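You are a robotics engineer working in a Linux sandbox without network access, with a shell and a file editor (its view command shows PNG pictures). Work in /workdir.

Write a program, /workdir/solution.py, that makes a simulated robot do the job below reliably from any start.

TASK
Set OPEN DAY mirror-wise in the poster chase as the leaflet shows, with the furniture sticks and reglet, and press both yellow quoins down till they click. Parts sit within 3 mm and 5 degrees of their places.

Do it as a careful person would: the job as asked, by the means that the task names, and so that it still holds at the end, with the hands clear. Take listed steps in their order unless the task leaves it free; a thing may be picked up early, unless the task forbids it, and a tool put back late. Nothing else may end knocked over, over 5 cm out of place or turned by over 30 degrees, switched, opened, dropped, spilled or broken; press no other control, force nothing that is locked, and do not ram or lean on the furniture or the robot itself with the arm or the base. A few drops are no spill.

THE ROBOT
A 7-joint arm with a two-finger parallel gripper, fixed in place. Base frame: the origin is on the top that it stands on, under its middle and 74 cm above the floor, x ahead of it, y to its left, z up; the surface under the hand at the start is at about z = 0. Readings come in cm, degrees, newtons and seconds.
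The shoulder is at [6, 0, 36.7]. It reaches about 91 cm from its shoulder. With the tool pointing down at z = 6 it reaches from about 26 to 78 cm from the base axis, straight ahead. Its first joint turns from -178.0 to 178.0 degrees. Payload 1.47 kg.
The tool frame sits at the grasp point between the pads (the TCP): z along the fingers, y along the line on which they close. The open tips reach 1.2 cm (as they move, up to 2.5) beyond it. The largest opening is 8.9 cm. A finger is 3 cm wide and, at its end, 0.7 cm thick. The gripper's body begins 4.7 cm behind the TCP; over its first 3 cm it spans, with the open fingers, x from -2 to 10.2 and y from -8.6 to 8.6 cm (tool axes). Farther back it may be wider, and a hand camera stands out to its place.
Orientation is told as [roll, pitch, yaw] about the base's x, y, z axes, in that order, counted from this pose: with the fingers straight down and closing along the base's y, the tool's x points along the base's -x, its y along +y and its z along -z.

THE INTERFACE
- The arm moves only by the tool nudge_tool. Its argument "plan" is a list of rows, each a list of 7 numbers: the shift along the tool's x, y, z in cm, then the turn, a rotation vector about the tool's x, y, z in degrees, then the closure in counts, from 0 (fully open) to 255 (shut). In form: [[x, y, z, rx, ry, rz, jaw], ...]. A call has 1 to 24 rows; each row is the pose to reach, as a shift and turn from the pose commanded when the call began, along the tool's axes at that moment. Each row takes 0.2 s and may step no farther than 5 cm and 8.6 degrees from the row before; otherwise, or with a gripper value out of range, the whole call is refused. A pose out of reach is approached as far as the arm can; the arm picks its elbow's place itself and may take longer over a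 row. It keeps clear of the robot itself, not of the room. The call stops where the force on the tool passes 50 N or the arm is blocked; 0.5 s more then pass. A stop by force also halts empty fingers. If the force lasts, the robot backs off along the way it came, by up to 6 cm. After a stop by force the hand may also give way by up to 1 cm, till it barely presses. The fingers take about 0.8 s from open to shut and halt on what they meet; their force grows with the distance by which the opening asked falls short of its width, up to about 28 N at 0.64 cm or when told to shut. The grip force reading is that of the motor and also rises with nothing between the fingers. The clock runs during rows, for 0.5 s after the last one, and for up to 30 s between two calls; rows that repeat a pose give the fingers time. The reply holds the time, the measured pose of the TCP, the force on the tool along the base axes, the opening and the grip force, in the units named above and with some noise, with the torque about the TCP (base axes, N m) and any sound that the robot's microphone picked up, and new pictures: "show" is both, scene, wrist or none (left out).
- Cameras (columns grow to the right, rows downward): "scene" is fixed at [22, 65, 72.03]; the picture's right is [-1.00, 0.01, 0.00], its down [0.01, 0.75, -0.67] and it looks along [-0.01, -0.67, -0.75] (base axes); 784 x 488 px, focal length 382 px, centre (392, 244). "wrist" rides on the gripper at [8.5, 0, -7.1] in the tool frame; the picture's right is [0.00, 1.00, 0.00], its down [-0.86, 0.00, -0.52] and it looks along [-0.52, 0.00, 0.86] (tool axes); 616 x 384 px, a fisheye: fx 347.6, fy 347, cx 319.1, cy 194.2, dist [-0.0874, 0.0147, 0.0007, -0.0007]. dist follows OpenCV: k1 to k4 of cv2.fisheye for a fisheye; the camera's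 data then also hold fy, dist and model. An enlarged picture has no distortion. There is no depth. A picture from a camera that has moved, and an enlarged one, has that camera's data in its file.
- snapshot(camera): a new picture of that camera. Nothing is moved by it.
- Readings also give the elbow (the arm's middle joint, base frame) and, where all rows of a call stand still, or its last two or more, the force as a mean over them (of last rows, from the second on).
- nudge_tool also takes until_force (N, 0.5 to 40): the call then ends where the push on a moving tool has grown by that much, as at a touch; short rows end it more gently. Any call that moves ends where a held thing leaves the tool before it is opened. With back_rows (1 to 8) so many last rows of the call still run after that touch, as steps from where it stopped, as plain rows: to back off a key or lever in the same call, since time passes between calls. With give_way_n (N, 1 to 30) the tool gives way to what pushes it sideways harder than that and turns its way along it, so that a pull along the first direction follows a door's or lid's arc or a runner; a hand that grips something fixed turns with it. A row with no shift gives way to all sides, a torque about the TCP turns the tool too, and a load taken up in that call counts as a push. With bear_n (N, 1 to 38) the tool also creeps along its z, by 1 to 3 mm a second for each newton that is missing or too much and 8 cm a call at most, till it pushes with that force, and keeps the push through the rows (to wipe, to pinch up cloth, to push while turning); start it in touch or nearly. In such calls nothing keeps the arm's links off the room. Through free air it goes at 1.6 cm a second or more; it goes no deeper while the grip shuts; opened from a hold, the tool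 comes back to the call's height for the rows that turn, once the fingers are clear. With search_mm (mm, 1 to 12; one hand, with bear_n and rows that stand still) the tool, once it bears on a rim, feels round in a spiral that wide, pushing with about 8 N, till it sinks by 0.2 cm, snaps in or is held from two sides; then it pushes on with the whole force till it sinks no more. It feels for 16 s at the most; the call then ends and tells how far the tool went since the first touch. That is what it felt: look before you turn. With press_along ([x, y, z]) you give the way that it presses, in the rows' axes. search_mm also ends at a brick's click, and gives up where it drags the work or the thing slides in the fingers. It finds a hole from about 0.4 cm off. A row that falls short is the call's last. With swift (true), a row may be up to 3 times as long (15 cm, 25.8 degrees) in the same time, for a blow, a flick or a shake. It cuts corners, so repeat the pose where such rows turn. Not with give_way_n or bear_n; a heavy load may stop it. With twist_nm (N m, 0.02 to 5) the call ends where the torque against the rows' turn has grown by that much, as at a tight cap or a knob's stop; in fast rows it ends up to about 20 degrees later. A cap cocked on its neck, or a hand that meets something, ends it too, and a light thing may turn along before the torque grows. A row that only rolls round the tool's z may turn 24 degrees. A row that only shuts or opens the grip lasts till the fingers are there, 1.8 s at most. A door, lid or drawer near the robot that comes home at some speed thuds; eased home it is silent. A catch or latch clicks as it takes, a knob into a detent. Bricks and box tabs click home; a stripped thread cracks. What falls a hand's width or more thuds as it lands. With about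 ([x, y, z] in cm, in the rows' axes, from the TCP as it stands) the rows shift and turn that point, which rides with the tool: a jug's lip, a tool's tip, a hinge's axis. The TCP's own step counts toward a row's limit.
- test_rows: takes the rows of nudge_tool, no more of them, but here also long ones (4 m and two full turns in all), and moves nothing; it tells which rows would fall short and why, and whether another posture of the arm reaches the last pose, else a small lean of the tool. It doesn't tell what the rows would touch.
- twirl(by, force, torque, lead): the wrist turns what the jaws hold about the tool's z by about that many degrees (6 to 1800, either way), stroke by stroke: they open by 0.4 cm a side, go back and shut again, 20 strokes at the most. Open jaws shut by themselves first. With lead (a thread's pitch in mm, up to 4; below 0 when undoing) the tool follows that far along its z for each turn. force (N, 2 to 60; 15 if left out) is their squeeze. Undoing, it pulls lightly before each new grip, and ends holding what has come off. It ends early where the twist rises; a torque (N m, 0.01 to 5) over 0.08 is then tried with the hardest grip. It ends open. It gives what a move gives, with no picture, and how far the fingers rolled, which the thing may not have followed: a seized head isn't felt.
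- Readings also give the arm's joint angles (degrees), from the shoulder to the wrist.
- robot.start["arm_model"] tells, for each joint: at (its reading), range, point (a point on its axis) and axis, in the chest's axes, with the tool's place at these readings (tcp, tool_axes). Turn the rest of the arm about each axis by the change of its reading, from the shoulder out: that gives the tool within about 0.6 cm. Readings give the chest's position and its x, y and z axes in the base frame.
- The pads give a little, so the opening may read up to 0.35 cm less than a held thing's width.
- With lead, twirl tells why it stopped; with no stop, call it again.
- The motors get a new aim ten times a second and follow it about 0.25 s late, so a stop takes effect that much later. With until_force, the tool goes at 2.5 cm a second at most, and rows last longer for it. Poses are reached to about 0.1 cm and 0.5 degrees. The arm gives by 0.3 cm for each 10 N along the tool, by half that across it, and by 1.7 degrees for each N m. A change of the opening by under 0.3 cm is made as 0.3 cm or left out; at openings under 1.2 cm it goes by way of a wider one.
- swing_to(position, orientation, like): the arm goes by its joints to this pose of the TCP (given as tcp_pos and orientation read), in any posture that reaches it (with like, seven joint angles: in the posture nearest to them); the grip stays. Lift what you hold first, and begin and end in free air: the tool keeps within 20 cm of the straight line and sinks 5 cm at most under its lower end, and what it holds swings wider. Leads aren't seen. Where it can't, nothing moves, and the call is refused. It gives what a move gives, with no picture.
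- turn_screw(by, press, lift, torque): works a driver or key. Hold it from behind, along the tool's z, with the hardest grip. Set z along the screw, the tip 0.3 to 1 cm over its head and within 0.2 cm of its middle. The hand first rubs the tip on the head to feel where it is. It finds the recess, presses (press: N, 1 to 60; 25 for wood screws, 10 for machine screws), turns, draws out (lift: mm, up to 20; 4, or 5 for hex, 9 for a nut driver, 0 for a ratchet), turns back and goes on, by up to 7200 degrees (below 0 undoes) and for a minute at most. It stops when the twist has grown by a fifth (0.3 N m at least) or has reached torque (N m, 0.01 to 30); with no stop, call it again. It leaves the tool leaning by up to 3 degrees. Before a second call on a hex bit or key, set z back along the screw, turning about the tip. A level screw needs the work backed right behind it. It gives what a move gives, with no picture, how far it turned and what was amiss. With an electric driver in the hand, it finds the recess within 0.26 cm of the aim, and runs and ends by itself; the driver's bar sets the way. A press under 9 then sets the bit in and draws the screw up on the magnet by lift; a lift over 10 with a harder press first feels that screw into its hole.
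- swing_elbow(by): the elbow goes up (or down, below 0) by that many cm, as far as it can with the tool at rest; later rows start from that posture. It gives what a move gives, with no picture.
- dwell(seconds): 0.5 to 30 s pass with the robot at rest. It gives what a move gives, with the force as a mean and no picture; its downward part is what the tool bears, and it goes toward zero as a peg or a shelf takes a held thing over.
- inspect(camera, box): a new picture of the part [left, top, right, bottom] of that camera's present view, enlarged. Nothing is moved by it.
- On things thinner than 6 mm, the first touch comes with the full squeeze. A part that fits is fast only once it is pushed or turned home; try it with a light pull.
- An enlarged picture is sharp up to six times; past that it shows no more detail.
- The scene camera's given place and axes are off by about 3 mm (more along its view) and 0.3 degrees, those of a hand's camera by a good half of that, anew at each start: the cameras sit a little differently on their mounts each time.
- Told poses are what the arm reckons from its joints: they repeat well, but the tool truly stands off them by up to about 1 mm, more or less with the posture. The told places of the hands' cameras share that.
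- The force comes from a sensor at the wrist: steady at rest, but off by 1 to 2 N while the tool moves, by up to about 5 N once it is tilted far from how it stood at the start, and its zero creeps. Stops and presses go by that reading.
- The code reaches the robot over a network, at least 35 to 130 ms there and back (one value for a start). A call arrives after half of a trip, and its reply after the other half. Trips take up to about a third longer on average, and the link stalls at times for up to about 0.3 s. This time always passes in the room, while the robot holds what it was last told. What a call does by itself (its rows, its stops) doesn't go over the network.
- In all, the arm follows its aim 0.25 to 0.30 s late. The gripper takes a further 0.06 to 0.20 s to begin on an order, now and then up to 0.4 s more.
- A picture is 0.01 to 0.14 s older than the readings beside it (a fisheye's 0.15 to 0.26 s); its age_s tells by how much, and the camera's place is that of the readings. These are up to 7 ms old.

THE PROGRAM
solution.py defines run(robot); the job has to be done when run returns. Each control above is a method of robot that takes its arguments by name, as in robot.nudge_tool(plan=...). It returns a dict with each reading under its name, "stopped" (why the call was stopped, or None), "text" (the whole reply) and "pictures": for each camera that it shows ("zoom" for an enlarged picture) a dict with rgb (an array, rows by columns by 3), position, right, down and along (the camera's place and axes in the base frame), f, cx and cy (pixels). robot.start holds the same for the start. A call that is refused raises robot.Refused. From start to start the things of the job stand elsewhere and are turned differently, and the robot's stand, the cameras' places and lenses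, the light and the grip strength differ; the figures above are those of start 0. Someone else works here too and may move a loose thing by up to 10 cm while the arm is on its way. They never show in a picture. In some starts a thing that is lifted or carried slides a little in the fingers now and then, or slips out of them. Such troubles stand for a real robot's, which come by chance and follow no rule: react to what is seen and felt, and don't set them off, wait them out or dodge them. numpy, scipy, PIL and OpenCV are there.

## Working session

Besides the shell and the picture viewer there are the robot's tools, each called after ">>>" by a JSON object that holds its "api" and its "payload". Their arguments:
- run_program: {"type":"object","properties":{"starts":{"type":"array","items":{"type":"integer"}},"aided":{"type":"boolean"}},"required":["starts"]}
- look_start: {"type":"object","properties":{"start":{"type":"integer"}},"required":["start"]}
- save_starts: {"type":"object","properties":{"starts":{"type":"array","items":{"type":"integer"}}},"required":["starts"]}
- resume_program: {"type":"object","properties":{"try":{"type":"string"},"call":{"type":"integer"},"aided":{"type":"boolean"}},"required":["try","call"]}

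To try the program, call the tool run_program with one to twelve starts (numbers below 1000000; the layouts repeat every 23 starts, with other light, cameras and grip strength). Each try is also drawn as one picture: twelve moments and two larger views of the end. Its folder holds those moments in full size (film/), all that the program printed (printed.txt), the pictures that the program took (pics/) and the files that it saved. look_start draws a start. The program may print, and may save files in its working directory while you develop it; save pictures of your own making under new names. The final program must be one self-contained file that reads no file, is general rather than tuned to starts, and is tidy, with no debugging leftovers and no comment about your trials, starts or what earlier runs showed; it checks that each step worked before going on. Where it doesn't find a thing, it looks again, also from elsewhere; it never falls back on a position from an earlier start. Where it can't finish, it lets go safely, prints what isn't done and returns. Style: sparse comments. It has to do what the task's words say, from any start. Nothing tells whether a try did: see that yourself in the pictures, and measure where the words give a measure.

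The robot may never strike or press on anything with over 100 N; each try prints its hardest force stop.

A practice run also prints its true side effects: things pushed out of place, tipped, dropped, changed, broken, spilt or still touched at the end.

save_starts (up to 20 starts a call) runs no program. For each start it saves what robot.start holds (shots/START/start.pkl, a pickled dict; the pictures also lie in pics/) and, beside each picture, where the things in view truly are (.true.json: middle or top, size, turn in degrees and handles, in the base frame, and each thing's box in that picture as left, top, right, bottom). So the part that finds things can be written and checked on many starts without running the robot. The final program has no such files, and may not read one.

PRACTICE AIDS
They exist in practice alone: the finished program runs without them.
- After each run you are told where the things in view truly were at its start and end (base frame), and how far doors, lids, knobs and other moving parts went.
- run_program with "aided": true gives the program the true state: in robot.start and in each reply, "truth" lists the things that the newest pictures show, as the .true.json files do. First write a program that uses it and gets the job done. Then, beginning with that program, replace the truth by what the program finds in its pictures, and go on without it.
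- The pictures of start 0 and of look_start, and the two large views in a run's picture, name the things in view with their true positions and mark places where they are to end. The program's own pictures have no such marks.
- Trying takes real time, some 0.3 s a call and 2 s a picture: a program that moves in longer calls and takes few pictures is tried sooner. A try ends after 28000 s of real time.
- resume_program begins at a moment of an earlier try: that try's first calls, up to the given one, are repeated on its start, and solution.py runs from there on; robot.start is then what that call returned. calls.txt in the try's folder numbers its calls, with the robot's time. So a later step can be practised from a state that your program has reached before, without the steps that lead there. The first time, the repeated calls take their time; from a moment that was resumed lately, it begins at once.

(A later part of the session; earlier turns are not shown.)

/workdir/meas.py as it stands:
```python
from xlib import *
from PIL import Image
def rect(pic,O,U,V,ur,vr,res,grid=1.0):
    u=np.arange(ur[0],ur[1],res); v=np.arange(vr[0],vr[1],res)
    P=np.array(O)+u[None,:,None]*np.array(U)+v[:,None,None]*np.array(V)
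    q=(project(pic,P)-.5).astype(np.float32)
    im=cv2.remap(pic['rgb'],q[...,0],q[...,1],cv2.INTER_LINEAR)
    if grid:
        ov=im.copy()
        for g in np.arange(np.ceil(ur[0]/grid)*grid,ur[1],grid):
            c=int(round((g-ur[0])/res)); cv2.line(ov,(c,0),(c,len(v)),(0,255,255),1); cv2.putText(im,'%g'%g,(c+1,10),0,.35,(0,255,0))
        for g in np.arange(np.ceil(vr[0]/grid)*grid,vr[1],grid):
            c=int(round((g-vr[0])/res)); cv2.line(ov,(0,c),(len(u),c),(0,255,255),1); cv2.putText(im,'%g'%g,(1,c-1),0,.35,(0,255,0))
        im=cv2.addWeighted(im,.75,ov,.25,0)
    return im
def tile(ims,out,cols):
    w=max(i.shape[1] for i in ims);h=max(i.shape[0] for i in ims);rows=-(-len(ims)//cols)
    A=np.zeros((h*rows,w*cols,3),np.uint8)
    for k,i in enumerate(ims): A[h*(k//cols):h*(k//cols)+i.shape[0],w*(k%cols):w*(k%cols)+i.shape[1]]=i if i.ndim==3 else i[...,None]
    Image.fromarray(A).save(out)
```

>>> {"api": "run_program", "payload": {"starts": [5]}}

```text
start 5: the program ran to its end; ended at 413 s after 288 calls; force stops 0; side effects: fo p is still touched; picture: runs/011_start5/film.png
truly, at the start (base frame, cm): poster chase middle [49.9, 5.5, 1.0], turned 0.0 degrees; letter o block middle [36.5, 24.2, 1.2], turned 142.0 degrees; letter p block middle [24.0, -2.3, 1.2], turned -94.0 degrees; letter e block middle [60.1, -10.3, 1.2], turned -96.0 degrees; letter n block middle [67.0, -1.4, 1.2], turned -69.0 degrees; letter d block middle [20.7, 21.9, 1.2], turned 149.0 degrees; letter a block middle [32.8, -5.1, 1.2], turned 42.0 degrees; letter y block middle [44.6, 27.0, 1.2], turned 30.0 degrees; short furniture stick middle [83.5, -10.7, 0.8], turned 164.0 degrees; short furniture stick middle [56.1, 21.4, 0.8],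 turned -156.0 degrees; thin reglet middle [68.9, 24.6, 0.8], turned 59.0 degrees; long furniture stick middle [71.0, 13.0, 0.8], turned 12.0 degrees; long quoin middle [69.5, -8.2, 0.6], turned -148.0 degrees; short quoin middle [83.5, 2.2, 0.6], turned -69.0 degrees; letter b block middle [32.0, 14.1, 1.2], turned 4.0 degrees; letter v block middle [15.6, -3.5, 1.2], turned 2.0 degrees
truly, at the end (base frame, cm): poster chase middle [49.9, 5.5, 1.0], turned 0.0 degrees; letter o block middle [36.5, 24.2, 1.2], turned 142.0 degrees; letter p block middle [20.0, 39.9, 5.0], turned 71.0 degrees; letter e block middle [46.7, 9.2, 1.6], turned 0.0 degrees; letter n block middle [43.4, 9.2, 1.6], turned 0.0 degrees; letter d block middle [20.7, 21.9, 1.2], turned 149.0 degrees; letter a block middle [32.8, -5.1, 1.2], turned 42.0 degrees; letter y block middle [44.6, 27.0, 1.2], turned 30.0 degrees; short furniture stick middle [83.5, -10.7, 0.8], turned 164.0 degrees; short furniture stick middle [48.4, 12.5, 1.2], turned -180.0 degrees; thin reglet middle [68.9, 24.6, 0.8], turned 59.0 degrees; long furniture stick middle [71.0, 13.0, 0.8], turned 12.0 degrees; long quoin middle [69.5, -8.2, 0.6], turned -148.0 degrees; short quoin middle [83.5, 2.2, 0.6], turned -69.0 degrees; relief ink tin middle [2.0, 45.0, 3.5], turned 23.0 degrees; letter b block middle [32.0, 14.1, 1.2], turned 4.0 degrees
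a place on the table cannot be seen; going on
letter P: no clear way for the arm; trying again
letter P: no clear way for the arm; trying again
letter P: no clear way for the arm; trying again
letter P: no clear way for the arm; trying again
letter P: no clear way for the arm; trying again
letter P: no clear way for the arm; trying again
letter P: no clear way for the arm; trying again
letter P: no clear way for the arm; trying again
n travel
    raise Trouble('no clear way for the arm')
<run_path>.Trouble: no clear way for the arm

During handling of the above exception, another exception occurred:

Traceback (most recent call last):
  File "solution.py", line 1699, in run
    try: _run(_Spy(robot))
         ~~~~^^^^^^^^^^^^^
  File "solution.py", line 1619, in run
    Compositor(robot).work()
    ~~~~~~~~~~~~~~~~~~~~~~^^
  File "solution.py", line 1609, in work
    if self.advance(slot):
       ~~~~~~~~~~~~^^^^^^
  File "solution.py", line 1656, in g
    if _S['troubles'] > _MAXT: raise SystemError('too many troubles')
                               ^^^^^^^^^^^^^^^^^^^^^^^^^^^^^^^^^^^^^^
SystemError: too many troubles

done 3/13, clock 413, real 294, calls 288
```

```bash
cd /workdir && grep -v ' \. ' runs/011_start5/log.txt | cut -c1-200 | head -130
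```

```text
     0/   0 #0  survey 
     0/   0 #0    panorama 40.00
    26/  18 #20    panorama => [view1 view2 view3 ..9]
    26/  21 #20    fit [ 0.13 -0.13 -0.04  0.01  0.    0.18] 0.25
    26/  21 #20    fit [ 0.13 -0.13 -0.04  0.01 -0.   -2.82] 0.24
    26/  22 #20    fit [ 0.12  0.19 -0.05  0.02  0.    3.26] 0.25
    26/  22 #20    measure_chase 
    26/  22 #20      look_at [50.23  5.27 -0.04] 14.50 46
    34/  25 #23      look_at => view10
    34/  25 #23      look_at [50.23  5.27 -0.04] 14.50 33
    38/  28 #26      look_at => view11
    38/  28 #26      look_at [50.23  5.27 -0.04] 14.50 33
    42/  30 #29      look_at => view12
    42/  30 #29      look_at [50.23  5.27 -0.04] 14.50 27
    44/  32 #32      look_at => view13
    44/  32 #32      calibrate  => [P(49.89,5.41,-0.04 y0.2 t0.0) 0.91]
    55/  37 #38      calibrate  => [P(49.89,5.41,0.03 y0.2 t0.0) 0.91]
    55/  37 #38    explore [[ 17.06 -15.19   1.  ] [ 71.2 -15.    1. ] [ 83.8  -11.26   1.  ] ..19]
    55/  37 #38      look_at [56.55 21.17  1.  ] 15 36
    60/  40 #42      look_at => view14
    60/  40 #42      observe view14 [56.55 21.17  1.  ] 16
    60/  41 #42        recognise view14 [67.96 12.28  1.  ] => [[0.90 long stick P(71.10,12.90,0.80 y12.2 t0.0)] [0.81 short stick P(70.08,12.68,0.80 y12.3 t0.0)] [0.43 E P(66.13,11.14,1.15 y-77.6 t0.
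    60/  42 #42        recognise view14 [56.13 21.33  1.  ] => [[0.84 short stick P(56.19,21.31,0.80 y24.2 t0.0)] [0.69 long stick P(55.24,20.94,0.80 y23.8 t0.0)] [0.36 N P(52.53,19.71,1.15 y110.4 t0.
    60/  42 #42        recognise view14 [68.79 24.12  1.  ] => [[0.89 reglet P(69.04,24.55,0.80 y59.4 t0.0)] [0.15 D P(67.14,26.82,1.15 y150.0 t0.0)] [0.15 D P(67.89,22.17,1.15 y0.0 t0.0)] ..6]
    60/  43 #42        recognise view14 [44.53 26.95  1.  ] => [[0.81 Y P(44.64,26.96,1.15 y30.1 t0.0)] [0.53 V P(44.85,27.08,1.15 y30.1 t0.0)] [0.48 A P(44.55,26.91,1.15 y-149.9 t0.0)] ..6]
    60/  43 #42      look_at [36.9  24.11  1.  ] 15 36
    65/  46 #45      look_at => view15
    65/  46 #45      observe view15 [36.9  24.11  1.  ] 16
    65/  47 #45        recognise view15 [31.97 14.1   1.  ] => [[0.77 B P(32.02,13.94,1.15 y3.9 t0.0)] [0.64 E P(32.26,13.96,1.15 y3.7 t0.0)] [0.59 B P(32.03,13.95,1.15 y-176.4 t0.0)] ..6]
    65/  49 #45        recognise view15 [31.97 14.1   1.  ] => [[0.28 N P(33.22,16.88,2.55 y152.0 t90.0)] [0.28 P P(33.75,15.08,2.55 y-74.9 t90.0)] [0.27 N P(33.24,16.88,2.55 y-21.4 t90.0)] ..6]
    65/  50 #45        recognise view15 [22.38 21.98  1.  ] => [[0.76 D P(20.66,21.74,1.15 y149.1 t0.0)] [0.61 D P(20.68,21.74,1.15 y-31.2 t0.0)] [0.59 O P(20.75,21.69,1.15 y149.4 t0.0)] ..6]
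    65/  51 #45        recognise view15 [22.38 21.98  1.  ] => [[0.58 P H(21.23,21.55,1.15 h149.0 l-0.0 r0.0)] [0.58 P H(21.23,21.55,1.15 h-31.0 l0.0 r-0.0)] [0.54 E H(21.37,21.46,1.15 h148.9 l-0.0 r0
    65/  52 #45        recognise view15 [36.46 24.03  1.  ] => [[0.73 O P(36.58,24.05,1.15 y141.7 t0.0)] [0.49 D P(36.40,24.21,1.15 y141.4 t0.0)] [0.41 D P(36.49,24.05,1.15 y-43.3 t0.0)] ..6]
    65/  54 #45        recognise view15 [36.46 24.03  1.  ] => [[0.46 P P(37.28,24.68,2.55 y-153.1 t90.0)] [0.46 P P(37.28,24.68,2.55 y26.9 t90.0)] [0.45 E P(37.49,24.79,2.55 y-151.3 t90.0)] ..6]
    65/  54 #45      look_at [24.25 -2.6   1.  ] 15 36
    75/  58 #48      look_at => view16
    75/  58 #48      observe view16 [24.25 -2.6   1.  ] 16
    75/  59 #48        recognise view16 [ 23.47 -14.77   1.  ] => [[0.63 long stick P(26.92,-15.80,0.80 y0.1 t0.0)] [0.62 short stick P(26.17,-15.81,0.80 y0.1 t0.0)] [0.33 Y P(24.67,-17.56,1.15 y-179.
    75/  61 #48        recognise view16 [ 23.47 -14.77   1.  ] => [[0.56 V P(24.42,-16.16,2.55 y0.2 t90.0)] [0.56 V P(24.42,-16.16,2.55 y-179.8 t90.0)] [0.55 O P(24.26,-16.16,2.55 y0.2 t90.0)] ..6]
    75/  62 #48        recognise view16 [32.79 -5.39  1.  ] => [[0.81 A P(32.83,-5.26,1.15 y42.1 t0.0)] [0.54 V P(32.97,-5.14,1.15 y-136.9 t0.0)] [0.52 Y P(32.91,-5.18,1.15 y-138.0 t0.0)] ..6]
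    75/  62 #48        recognise view16 [15.83 -3.81  1.  ] => [[0.73 V P(15.52,-3.69,1.15 y2.0 t0.0)] [0.57 Y P(15.72,-3.69,1.15 y2.1 t0.0)] [0.49 A P(15.17,-3.71,1.15 y-177.2 t0.0)] ..6]
    75/  64 #48        recognise view16 [15.83 -3.81  1.  ] => [[0.76 V H(15.74,-3.57,1.15 h2.3 l0.0 r0.0)] [0.76 V H(15.74,-3.57,1.15 h-177.7 l-0.0 r-0.0)] [0.66 O H(15.62,-3.58,1.15 h1.7 l-0.0 r-0.0
    75/  65 #48        recognise view16 [24.05 -2.22  1.  ] => [[0.83 P P(24.02,-2.48,1.15 y-93.6 t0.0)] [0.61 E P(24.04,-2.32,1.15 y-93.6 t0.0)] [0.59 B P(24.02,-2.55,1.15 y-92.8 t0.0)] ..6]
    75/  66 #48        recognise view16 [ 23.47 -14.77   1.  ] => [[0.63 long stick P(26.92,-15.80,0.80 y0.1 t0.0)] [0.62 short stick P(26.17,-15.81,0.80 y0.1 t0.0)] [0.33 Y P(24.67,-17.56,1.15 y-179.
    75/  68 #48        recognise view16 [ 23.47 -14.77   1.  ] => [[0.56 V P(24.42,-16.16,2.55 y0.2 t90.0)] [0.56 V P(24.42,-16.16,2.55 y-179.8 t90.0)] [0.55 O P(24.26,-16.16,2.55 y0.2 t90.0)] ..6]
    75/  68 #48      look_at [ 17.06 -15.19   1.  ] 15 36
    86/  73 #51      look_at => view17
    86/  73 #51      observe view17 [ 17.06 -15.19   1.  ] 16
    86/  73 #51        recognise view17 [ 22.57 -15.18   1.  ] => [[0.59 long stick P(19.12,-15.79,0.80 y0.1 t0.0)] [0.59 short stick P(18.97,-15.79,0.80 y0.1 t0.0)] [0.29 Y P(18.97,-17.54,1.15 y-179.
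    86/  75 #51        recognise view17 [ 22.57 -15.18   1.  ] => [[0.59 A H(18.81,-17.24,1.15 h90.1 l0.0 r-0.0)] [0.59 A H(18.81,-17.24,1.15 h-89.9 l-0.0 r0.0)] [0.59 Y H(18.97,-17.14,1.15 h90.1 l0.0
    86/  75 #51      look_at [ 60.26 -10.64   1.  ] 15 36
    92/  78 #54      look_at => view18
    92/  78 #54      observe view18 [ 60.26 -10.64   1.  ] 16
    92/  79 #54        recognise view18 [ 60.43 -15.19   1.  ] => [[0.58 long stick P(56.98,-15.85,0.80 y-0.0 t0.0)] [0.58 short stick P(56.83,-15.85,0.80 y0.0 t0.0)] [0.42 E P(60.10,-11.26,1.15 y-96.
    92/  81 #54        recognise view18 [ 60.43 -15.19   1.  ] => [[0.58 A H(56.83,-17.34,1.15 h90.1 l0.0 r-0.0)] [0.58 A H(56.83,-17.34,1.15 h-89.9 l-0.0 r0.0)] [0.58 Y H(56.83,-17.24,1.15 h90.1 l0.0
    92/  82 #54        recognise view18 [ 60.15 -10.44   1.  ] => [[0.73 E P(60.19,-10.44,1.15 y-96.3 t0.0)] [0.46 P P(60.17,-10.57,1.15 y-96.0 t0.0)] [0.44 D P(60.24,-9.80,1.15 y84.1 t0.0)] ..6]
    92/  84 #54        recognise view18 [ 60.15 -10.44   1.  ] => [[0.45 E P(60.73,-9.50,2.55 y-5.4 t90.0)] [0.44 N P(61.05,-9.67,2.55 y-7.1 t90.0)] [0.43 E P(60.73,-9.53,2.55 y175.0 t90.0)] ..6]
    92/  84 #54        recognise view18 [69.62 -8.31  1.  ] => [[0.81 long quoin P(69.66,-8.33,0.65 y-148.3 t90.0)] [0.75 long quoin P(69.66,-8.32,0.65 y31.9 t90.0)] [0.71 short quoin P(69.03,-8.71,0.
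    92/  86 #54        recognise view18 [69.62 -8.31  1.  ] => [[0.55 long quoin H(69.66,-8.36,1.05 h40.9 l-0.0 r-0.0)] [0.43 short quoin H(68.80,-8.51,1.05 h39.6 l0.0 r-0.0)] [-0.08 E P(68.35,-8.68,2
    92/  87 #54        recognise view18 [67.21 -1.34  1.  ] => [[0.81 N P(67.16,-1.43,1.15 y110.7 t0.0)] [0.38 E P(68.09,0.63,1.15 y85.3 t0.0)] [0.33 E P(66.29,-3.11,1.15 y-94.1 t0.0)] ..6]
    92/  88 #54        recognise view18 [ 60.43 -15.19   1.  ] => [[0.58 long stick P(56.98,-15.85,0.80 y-0.0 t0.0)] [0.58 short stick P(56.83,-15.85,0.80 y0.0 t0.0)] [0.25 N P(56.98,-11.74,1.15 y112.
    92/  90 #54        recognise view18 [ 60.43 -15.19   1.  ] => [[0.58 A H(56.83,-17.34,1.15 h90.1 l0.0 r-0.0)] [0.58 A H(56.83,-17.34,1.15 h-89.9 l-0.0 r0.0)] [0.58 Y H(56.83,-17.24,1.15 h90.1 l0.0
    92/  90 #54      look_at [ 71.2 -15.    1. ] 15 36
   106/  95 #57      look_at => view19
   106/  95 #57      observe view19 [ 71.2 -15.    1. ] 16
   106/  97 #57        recognise view19 [ 70.25 -15.31   1.  ] => [[0.57 short stick P(70.02,-15.90,0.80 y0.0 t0.0)] [0.57 long stick P(71.55,-15.90,0.80 y0.0 t0.0)] [0.22 B P(68.22,-11.77,1.15 y-80.8
   106/  98 #57        recognise view19 [ 70.25 -15.31   1.  ] => [[0.58 A H(70.88,-17.43,1.15 h90.0 l-0.0 r0.0)] [0.58 A H(70.88,-17.43,1.15 h-90.0 l0.0 r-0.0)] [0.58 Y H(71.08,-17.32,1.15 h89.9 l-0.
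   106/  99 #57        recognise view19 [ 82.05 -10.36   1.  ] => [[0.89 short stick P(83.51,-10.80,0.80 y163.3 t0.0)] [0.85 long stick P(84.50,-11.10,0.80 y163.1 t0.0)] [0.40 N P(79.46,-9.65,1.15 y70
   106/ 100 #57        recognise view19 [ 70.25 -15.31   1.  ] => [[0.57 short stick P(70.02,-15.90,0.80 y0.0 t0.0)] [0.57 long stick P(71.55,-15.90,0.80 y0.0 t0.0)] [0.22 B P(68.22,-11.77,1.15 y-80.8
   106/ 102 #57        recognise view19 [ 70.25 -15.31   1.  ] => [[0.58 A H(70.88,-17.43,1.15 h90.0 l-0.0 r0.0)] [0.58 A H(70.88,-17.43,1.15 h-90.0 l0.0 r-0.0)] [0.58 Y H(71.08,-17.32,1.15 h89.9 l-0.
   106/ 102 #57      look_at [83.66  1.75  1.  ] 15 36
   115/ 106 #60      look_at => view20
   115/ 106 #60      observe view20 [83.66  1.75  1.  ] 16
   115/ 107 #60        recognise view20 [83.52  2.06  1.  ] => [[0.84 short quoin P(83.53,2.06,0.65 y-158.8 t90.0)] [0.76 short quoin P(83.53,2.06,0.65 y21.5 t90.0)] [0.58 short quoin P(83.27,2.41,1.0
   115/ 107 #60        recognise view20 [83.52  2.06  1.  ] => [[0.57 short quoin H(83.36,2.44,1.05 h21.0 l-0.0 r-0.0)] [0.36 long quoin H(82.66,2.16,1.05 h20.9 l-0.0 r-0.0)]]
   115/ 107 #60      look_at [94.74 46.55  1.  ] 15 36
   115/ 107 #60        !! TROUBLE a place on the table cannot be seen
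   115/ 107 #60      look_at [ 5.17 44.02  1.  ] 15 36
   123/ 111 #64      look_at => view21
   123/ 111 #64      observe view21 [ 5.17 44.02  1.  ] 16
   123/ 111 #64  free_hand head stick
   123/ 111 #64  advance head stick
   123/ 111 #64    pick short stickP(56.19,21.31,0.80 y24.2 t0.0) .
   130/ 114 #67      sight short stickP(56.19,21.31,0.80 y24.2 t0.0)
   130/ 115 #68        recognise view22 [56.19 21.31  0.8 ] => [[0.93 short stick P(56.18,21.42,0.80 y23.9 t0.0)] [0.73 long stick P(55.21,20.99,0.80 y24.0 t0.0)]]
   136/ 118 #72    pick => T[H(56.18,21.42,2.91 h23.9 l0.0 r0.0) o3.4 -> None c0.0]
   136/ 118 #72    insert head stick
   138/ 121 #75      check_chase view23 [.]
   138/ 121 #75        fit [-0.01  0.06 -0.    0.   -0.   -0.06] 0.69
   138/ 121 #75      check_chase => True
   138/ 121 #75      check_grasp 
   138/ 122 #76        fit [ 0.02 -0.01  0.02  0.   -0.3   0.01] 0.93
   138/ 122 #76        fit [-0.28 -0.01  0.04  0.01  1.01 -0.01] 0.47
   138/ 122 #76        fit [ 0.45 -0.01 -0.01  0.02 -0.85  0.07] 0.59
   138/ 122 #76        fit [-0.05 -0.01  0.16  0.01  2.63  0.07] 0.62
   144/ 126 #79      release 2.05
   146/ 127 #81  advance => False
   146/ 127 #81  free_hand head stick
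   146/ 127 #81  advance head stick
   146/ 127 #81    push_home short stickP(48.30,10.67,1.33 y0.1 t0.0) head stick
   146/ 127 #81      stand_back short stickP(48.30,10.67,1.33 y0.1 t0.0)
   148/ 127 #83      inspect short stickP(48.30,10.67,1.33 y0.1 t0.0) head stick
   148/ 128 #84        recognise view25 [48.3  10.67  1.33] => [[0.95 short stick P(48.42,10.62,1.23 y0.1 t0.0)]]
   148/ 128 #84      inspect => [ 0.05 -1.91 -0.   -0.01 -0.    0.04]
   148/ 128 #84      push short stickP(48.42,10.62,1.23 y0.1 t0.0) head stick False
   161/ 134 #90      stand_back short stickP(48.42,12.52,1.23 y0.1 t0.0)
   162/ 135 #92      inspect short stickP(48.42,12.52,1.23 y0.1 t0.0) head stick
   162/ 136 #93        recognise view26 [48.42 12.52  1.23] => [[0.96 short stick P(48.40,12.54,1.23 y0.1 t0.0)]]
   162/ 136 #93      inspect => [ 0.03  0.01 -0.   -0.01 -0.    0.01]
   162/ 136 #93  advance => True
   162/ 136 #93  free_hand letter N
   162/ 136 #93  advance letter N
   162/ 136 #93    pick NP(67.16,-1.43,1.15 y110.7 t0.0) .
   170/ 139 #97      sight NP(67.16,-1.43,1.15 y110.7 t0.0)
   170/ 140 #98        recognise view27 [67.16 -1.43  1.15] => [[0.88 N P(67.04,-1.38,1.15 y110.7 t0.0)] [0.47 D P(66.93,-1.10,1.15 y-69.2 t0.0)] [0.43 E P(65.75,-1.08,1.15 y20.8 t0.0)] ..6]
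   177/ 143 #102    pick => T[H(67.06,-1.43,3.28 h-69.3 l-0.0 r0.0) o6.9 -> None c0.3]
   177/ 143 #102    insert letter N
   180/ 146 #105      check_chase view28 [.]
   180/ 146 #105        fit [ 0.03 -0.04 -0.    0.    0.    0.04] 0.71
   180/ 146 #105      check_chase => True
   180/ 146 #105      check_grasp 
   180/ 147 #106        fit [0.06 0.   0.13 0.01 0.5  0.02] 0.63
   180/ 147 #106        fit [ 0.32  0.   -0.    0.    2.46  0.02] 0.18
   180/ 147 #106        fit [ 0.4   0.    0.07 -0.02  6.19 -0.06] 0.41
   180/ 147 #106        fit [-0.02  0.01  0.52  0.02 -0.34  0.07] 0.85
   186/ 151 #109      release 5.55
   188/ 152 #111  advance => False
   188/ 152 #111  free_hand letter N
   188/ 152 #111  advance letter N
   188/ 152 #111    push_home NP(43.39,8.07,1.68 y0.1 t0.0) letter N
```

```bash
cd /workdir && awk '{n=$0; sub(/.*#/,"",n); if (n+0>=93 && n+0<=125) print}' runs/011_start5/log.txt | cut -c1-220 | grep ' \. '; grep -n "advance letter E" runs/011_start5/log.txt | head -1; sed -n '/advance letter E/,$p' runs/011_start5/log.txt | grep -E 'fit|TROUBLE|inspect =>|pick =>|put_down|test_rows' | cut -c1-250 | head -40; python3 off.py 011 0.75 15 16 19 24 25 27 29 30
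```

```text
   166/ 137 #95      . nudge 11  H(59.88,6.08,13.91 h6.6 l-0.2 r0.1) w 8.88 F [0.1, -0.4, -0.2] [3, 28, 3, 111, -2, 40, 1]  
   168/ 138 #96      . nudge 11  H(67.77,-2.92,12.32 h-69.3 l0.1 r0.1) w 8.88 F [-0.3, -0.3, -0.2] [7, 43, -12, 89, 11, 47, 60]  
   170/ 139 #97      . nudge 1  H(67.77,-2.91,12.31 h-69.3 l0.1 r0.1) w 6.87 F [-0.4, -0.4, -0.3] [7, 43, -12, 89, 11, 47, 60]  {'mean force': [-0.32, -0.31, -0.34]}
   171/ 141 #99      . nudge 3  H(67.00,-1.32,6.72 h-69.2 l0.1 r0.1) w 6.87 F [0.0, -0.2, 0.3] [7, 48, -10, 91, 12, 41, 60]  
   174/ 142 #100      . nudge 9 6.0 H(67.03,-1.44,3.28 h-69.3 l0.1 r0.1) w 6.87 F [0.1, -0.3, 0.0] [7, 53, -10, 89, 12, 38, 60]  
   175/ 142 #101      . nudge 1  H(67.04,-1.42,3.30 h-69.3 l-0.0 r0.0) w 5.07 F [-0.1, -0.6, 0.3] [7, 53, -10, 89, 12, 38, 60]  {'mean force': [-0.02, -0.51, 0.22]}
   177/ 143 #102      . nudge 4  H(67.04,-1.42,7.16 h-69.2 l-0.0 r0.1) w 5.07 F [-0.1, -0.1, -0.4] [7, 48, -11, 91, 12, 41, 60]  
   180/ 145 #104      . nudge 10  H(43.83,8.07,7.21 h0.0 l0.2 r-0.2) w 5.07 F [-0.2, -0.1, -0.3] [8, 18, 3, 145, -3, 15, 14]  
   181/ 148 #107      . nudge 2  H(43.99,8.11,6.70 h0.0 l-0.1 r0.2) w 5.07 F [0.1, -0.4, -0.4] [9, 20, 2, 145, -3, 15, 15]  
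   184/ 150 #108      . nudge 12 5.0 H(43.96,8.08,3.81 h-0.1 l-0.5 r-0.1) w 5.07 F [0.1, 0.0, -0.1] [8, 25, 2, 143, -4, 11, 14]  
   186/ 151 #109      . nudge 7 3.5 H(43.51,8.07,3.78 h-0.0 l-0.4 r-0.2) w 5.07 F [0.8, 0.1, -0.5] [9, 25, 2, 144, -4, 10, 15]  
   187/ 151 #110        . nudge 1  H(43.52,8.07,3.77 h-0.0 l-0.5 r-0.1) w 5.55 F [0.2, -0.1, 0.2] [9, 25, 2, 144, -4, 10, 15]  {'mean force': [0.23, -0.17, -0.03]}
   188/ 152 #111      . nudge 4  H(43.48,8.05,7.76 h-0.0 l-0.5 r-0.1) w 5.55 F [0.3, -0.6, -0.2] [7, 17, 3, 146, -2, 17, 14]  
   190/ 153 #113        . nudge 4  H(39.69,8.08,12.26 h0.0 l-0.0 r0.2) w 8.88 F [0.0, -0.3, 0.0] [8, 3, 5, 154, -1, 22, 14]  
   192/ 154 #116        . nudge 4  H(43.45,4.46,6.50 h0.1 l-0.1 r0.0) w 0.0 F [0.2, -0.2, 0.2] [4, 19, 2, 147, -2, 13, 8]  
   194/ 155 #117        . nudge 7 5.0 H(43.49,4.47,4.59 h0.1 l-0.1 r0.0) w 0.0 F [-0.1, -0.5, 0.0] [4, 23, 1, 146, -3, 10, 9]  
   196/ 157 #118        . nudge 10 6.0 H(43.49,5.98,4.55 h0.1 l-0.1 r0.0) w 0.0 F [-0.2, -0.7, -0.1] [6, 23, 1, 145, -3, 10, 11]  
   197/ 157 #119        . nudge 2  H(43.49,5.74,4.58 h0.1 l-0.1 r0.0) w 0.0 F [-0.3, -0.3, -0.4] [6, 23, 1, 146, -3, 10, 10]  
   198/ 158 #120        . nudge 2  H(43.47,5.71,8.60 h0.1 l-0.1 r0.0) w 0.0 F [0.1, 0.0, 0.0] [5, 15, 2, 147, -2, 17, 10]  
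   200/ 159 #122        . nudge 4  H(39.77,9.09,12.33 h0.3 l0.2 r0.0) w 8.88 F [0.1, 0.2, 0.1] [9, 3, 5, 154, -1, 22, 15]  
   205/ 162 #125      . nudge 21  H(59.98,-12.36,12.24 h-96.2 l-0.1 r0.0) w 8.88 F [-0.3, 0.1, -0.2] [1, 33, -15, 108, 13, 40, 74]  
211:   200/ 159 #123  advance letter E
   213/ 167 #131    pick => T[H(60.06,-10.70,3.28 h-96.0 l-0.0 r-0.0) o6.9 -> None c0.5]
   219/ 172 #135        fit [-0.04  0.01 -0.    0.    0.    0.01] 0.61
   219/ 173 #136        fit [-0.   -0.03 -0.04  0.04  0.12 -0.09] 0.82
   219/ 173 #136        fit [-0.56 -0.03  0.04  0.04 -2.39 -0.05] 0.72
   219/ 173 #136        fit [ 0.   -0.02  0.13  0.04  0.03 -0.  ] 0.23
   219/ 173 #136        fit [-0.08 -0.03  0.38  0.03  0.07 -0.09] 0.74
   229/ 180 #144      inspect => [ 0.05 -1.07 -0.   -0.01 -0.   -0.05]
   239/ 186 #153      inspect => [ 0.1   0.04  0.   -0.01 -0.    0.07]
   250/ 193 #161    pick => T[H(24.68,-2.39,3.19 h-3.6 l-15.0 r0.0) o5.0 -> P(20.00,40.00,1.15 y70.7 t0.0) c0.6]
   250/ 193 #161    put_down P(20.00,40.00,1.15 y70.7 t0.0) 3.21
   277/ 210 #176    pick => T[H(20.19,40.22,3.28 h70.9 l-0.0 r0.0) o6.9 -> None c0.0]
   277/ 210 #176      !! TROUBLE no clear way for the arm
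   277/ 210 #176    put_down P(20.00,40.00,1.15 y70.7 t0.0) 5.27
   294/ 221 #190    pick => T[H(20.11,40.17,3.28 h70.5 l-0.0 r0.0) o6.9 -> None c0.0]
   294/ 221 #190      !! TROUBLE no clear way for the arm
   294/ 221 #190    put_down P(20.00,40.00,1.15 y70.7 t0.0) 5.27
   311/ 231 #204    pick => T[H(20.12,40.17,3.28 h70.5 l-0.0 r0.0) o6.9 -> None c0.0]
   311/ 231 #204      !! TROUBLE no clear way for the arm
   311/ 231 #204    put_down P(20.00,40.00,1.15 y70.7 t0.0) 5.27
   328/ 241 #218    pick => T[H(20.11,40.14,3.28 h70.6 l-0.0 r0.0) o6.9 -> None c0.0]
   328/ 241 #218      !! TROUBLE no clear way for the arm
   328/ 241 #218    put_down P(20.00,40.00,1.15 y70.7 t0.0) 5.27
   345/ 252 #232    pick => T[H(20.12,40.24,3.28 h70.6 l-0.0 r0.0) o6.9 -> None c0.0]
   345/ 252 #232      !! TROUBLE no clear way for the arm
   345/ 252 #232    put_down P(20.00,40.00,1.15 y70.7 t0.0) 5.27
   362/ 263 #246    pick => T[H(20.14,40.25,3.28 h71.1 l-0.0 r0.0) o6.9 -> None c0.0]
   362/ 263 #246      !! TROUBLE no clear way for the arm
   362/ 263 #246    put_down P(20.00,40.00,1.15 y70.7 t0.0) 5.27
   379/ 273 #260    pick => T[H(20.19,40.25,3.28 h70.6 l-0.0 r0.0) o6.9 -> None c0.0]
   379/ 273 #260      !! TROUBLE no clear way for the arm
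   379/ 274 #260    put_down P(20.00,40.00,1.15 y70.7 t0.0) 5.27
   396/ 284 #274    pick => T[H(20.12,40.18,3.28 h70.7 l-0.0 r0.0) o6.9 -> None c0.0]
   396/ 284 #274      !! TROUBLE no clear way for the arm
   396/ 284 #274    put_down P(20.00,40.00,1.15 y70.7 t0.0) 5.27
   413/ 294 #288    pick => T[H(20.15,40.24,3.28 h70.6 l-0.0 r0.0) o6.9 -> None c0.0]
   413/ 294 #288      !! TROUBLE no clear way for the arm
```

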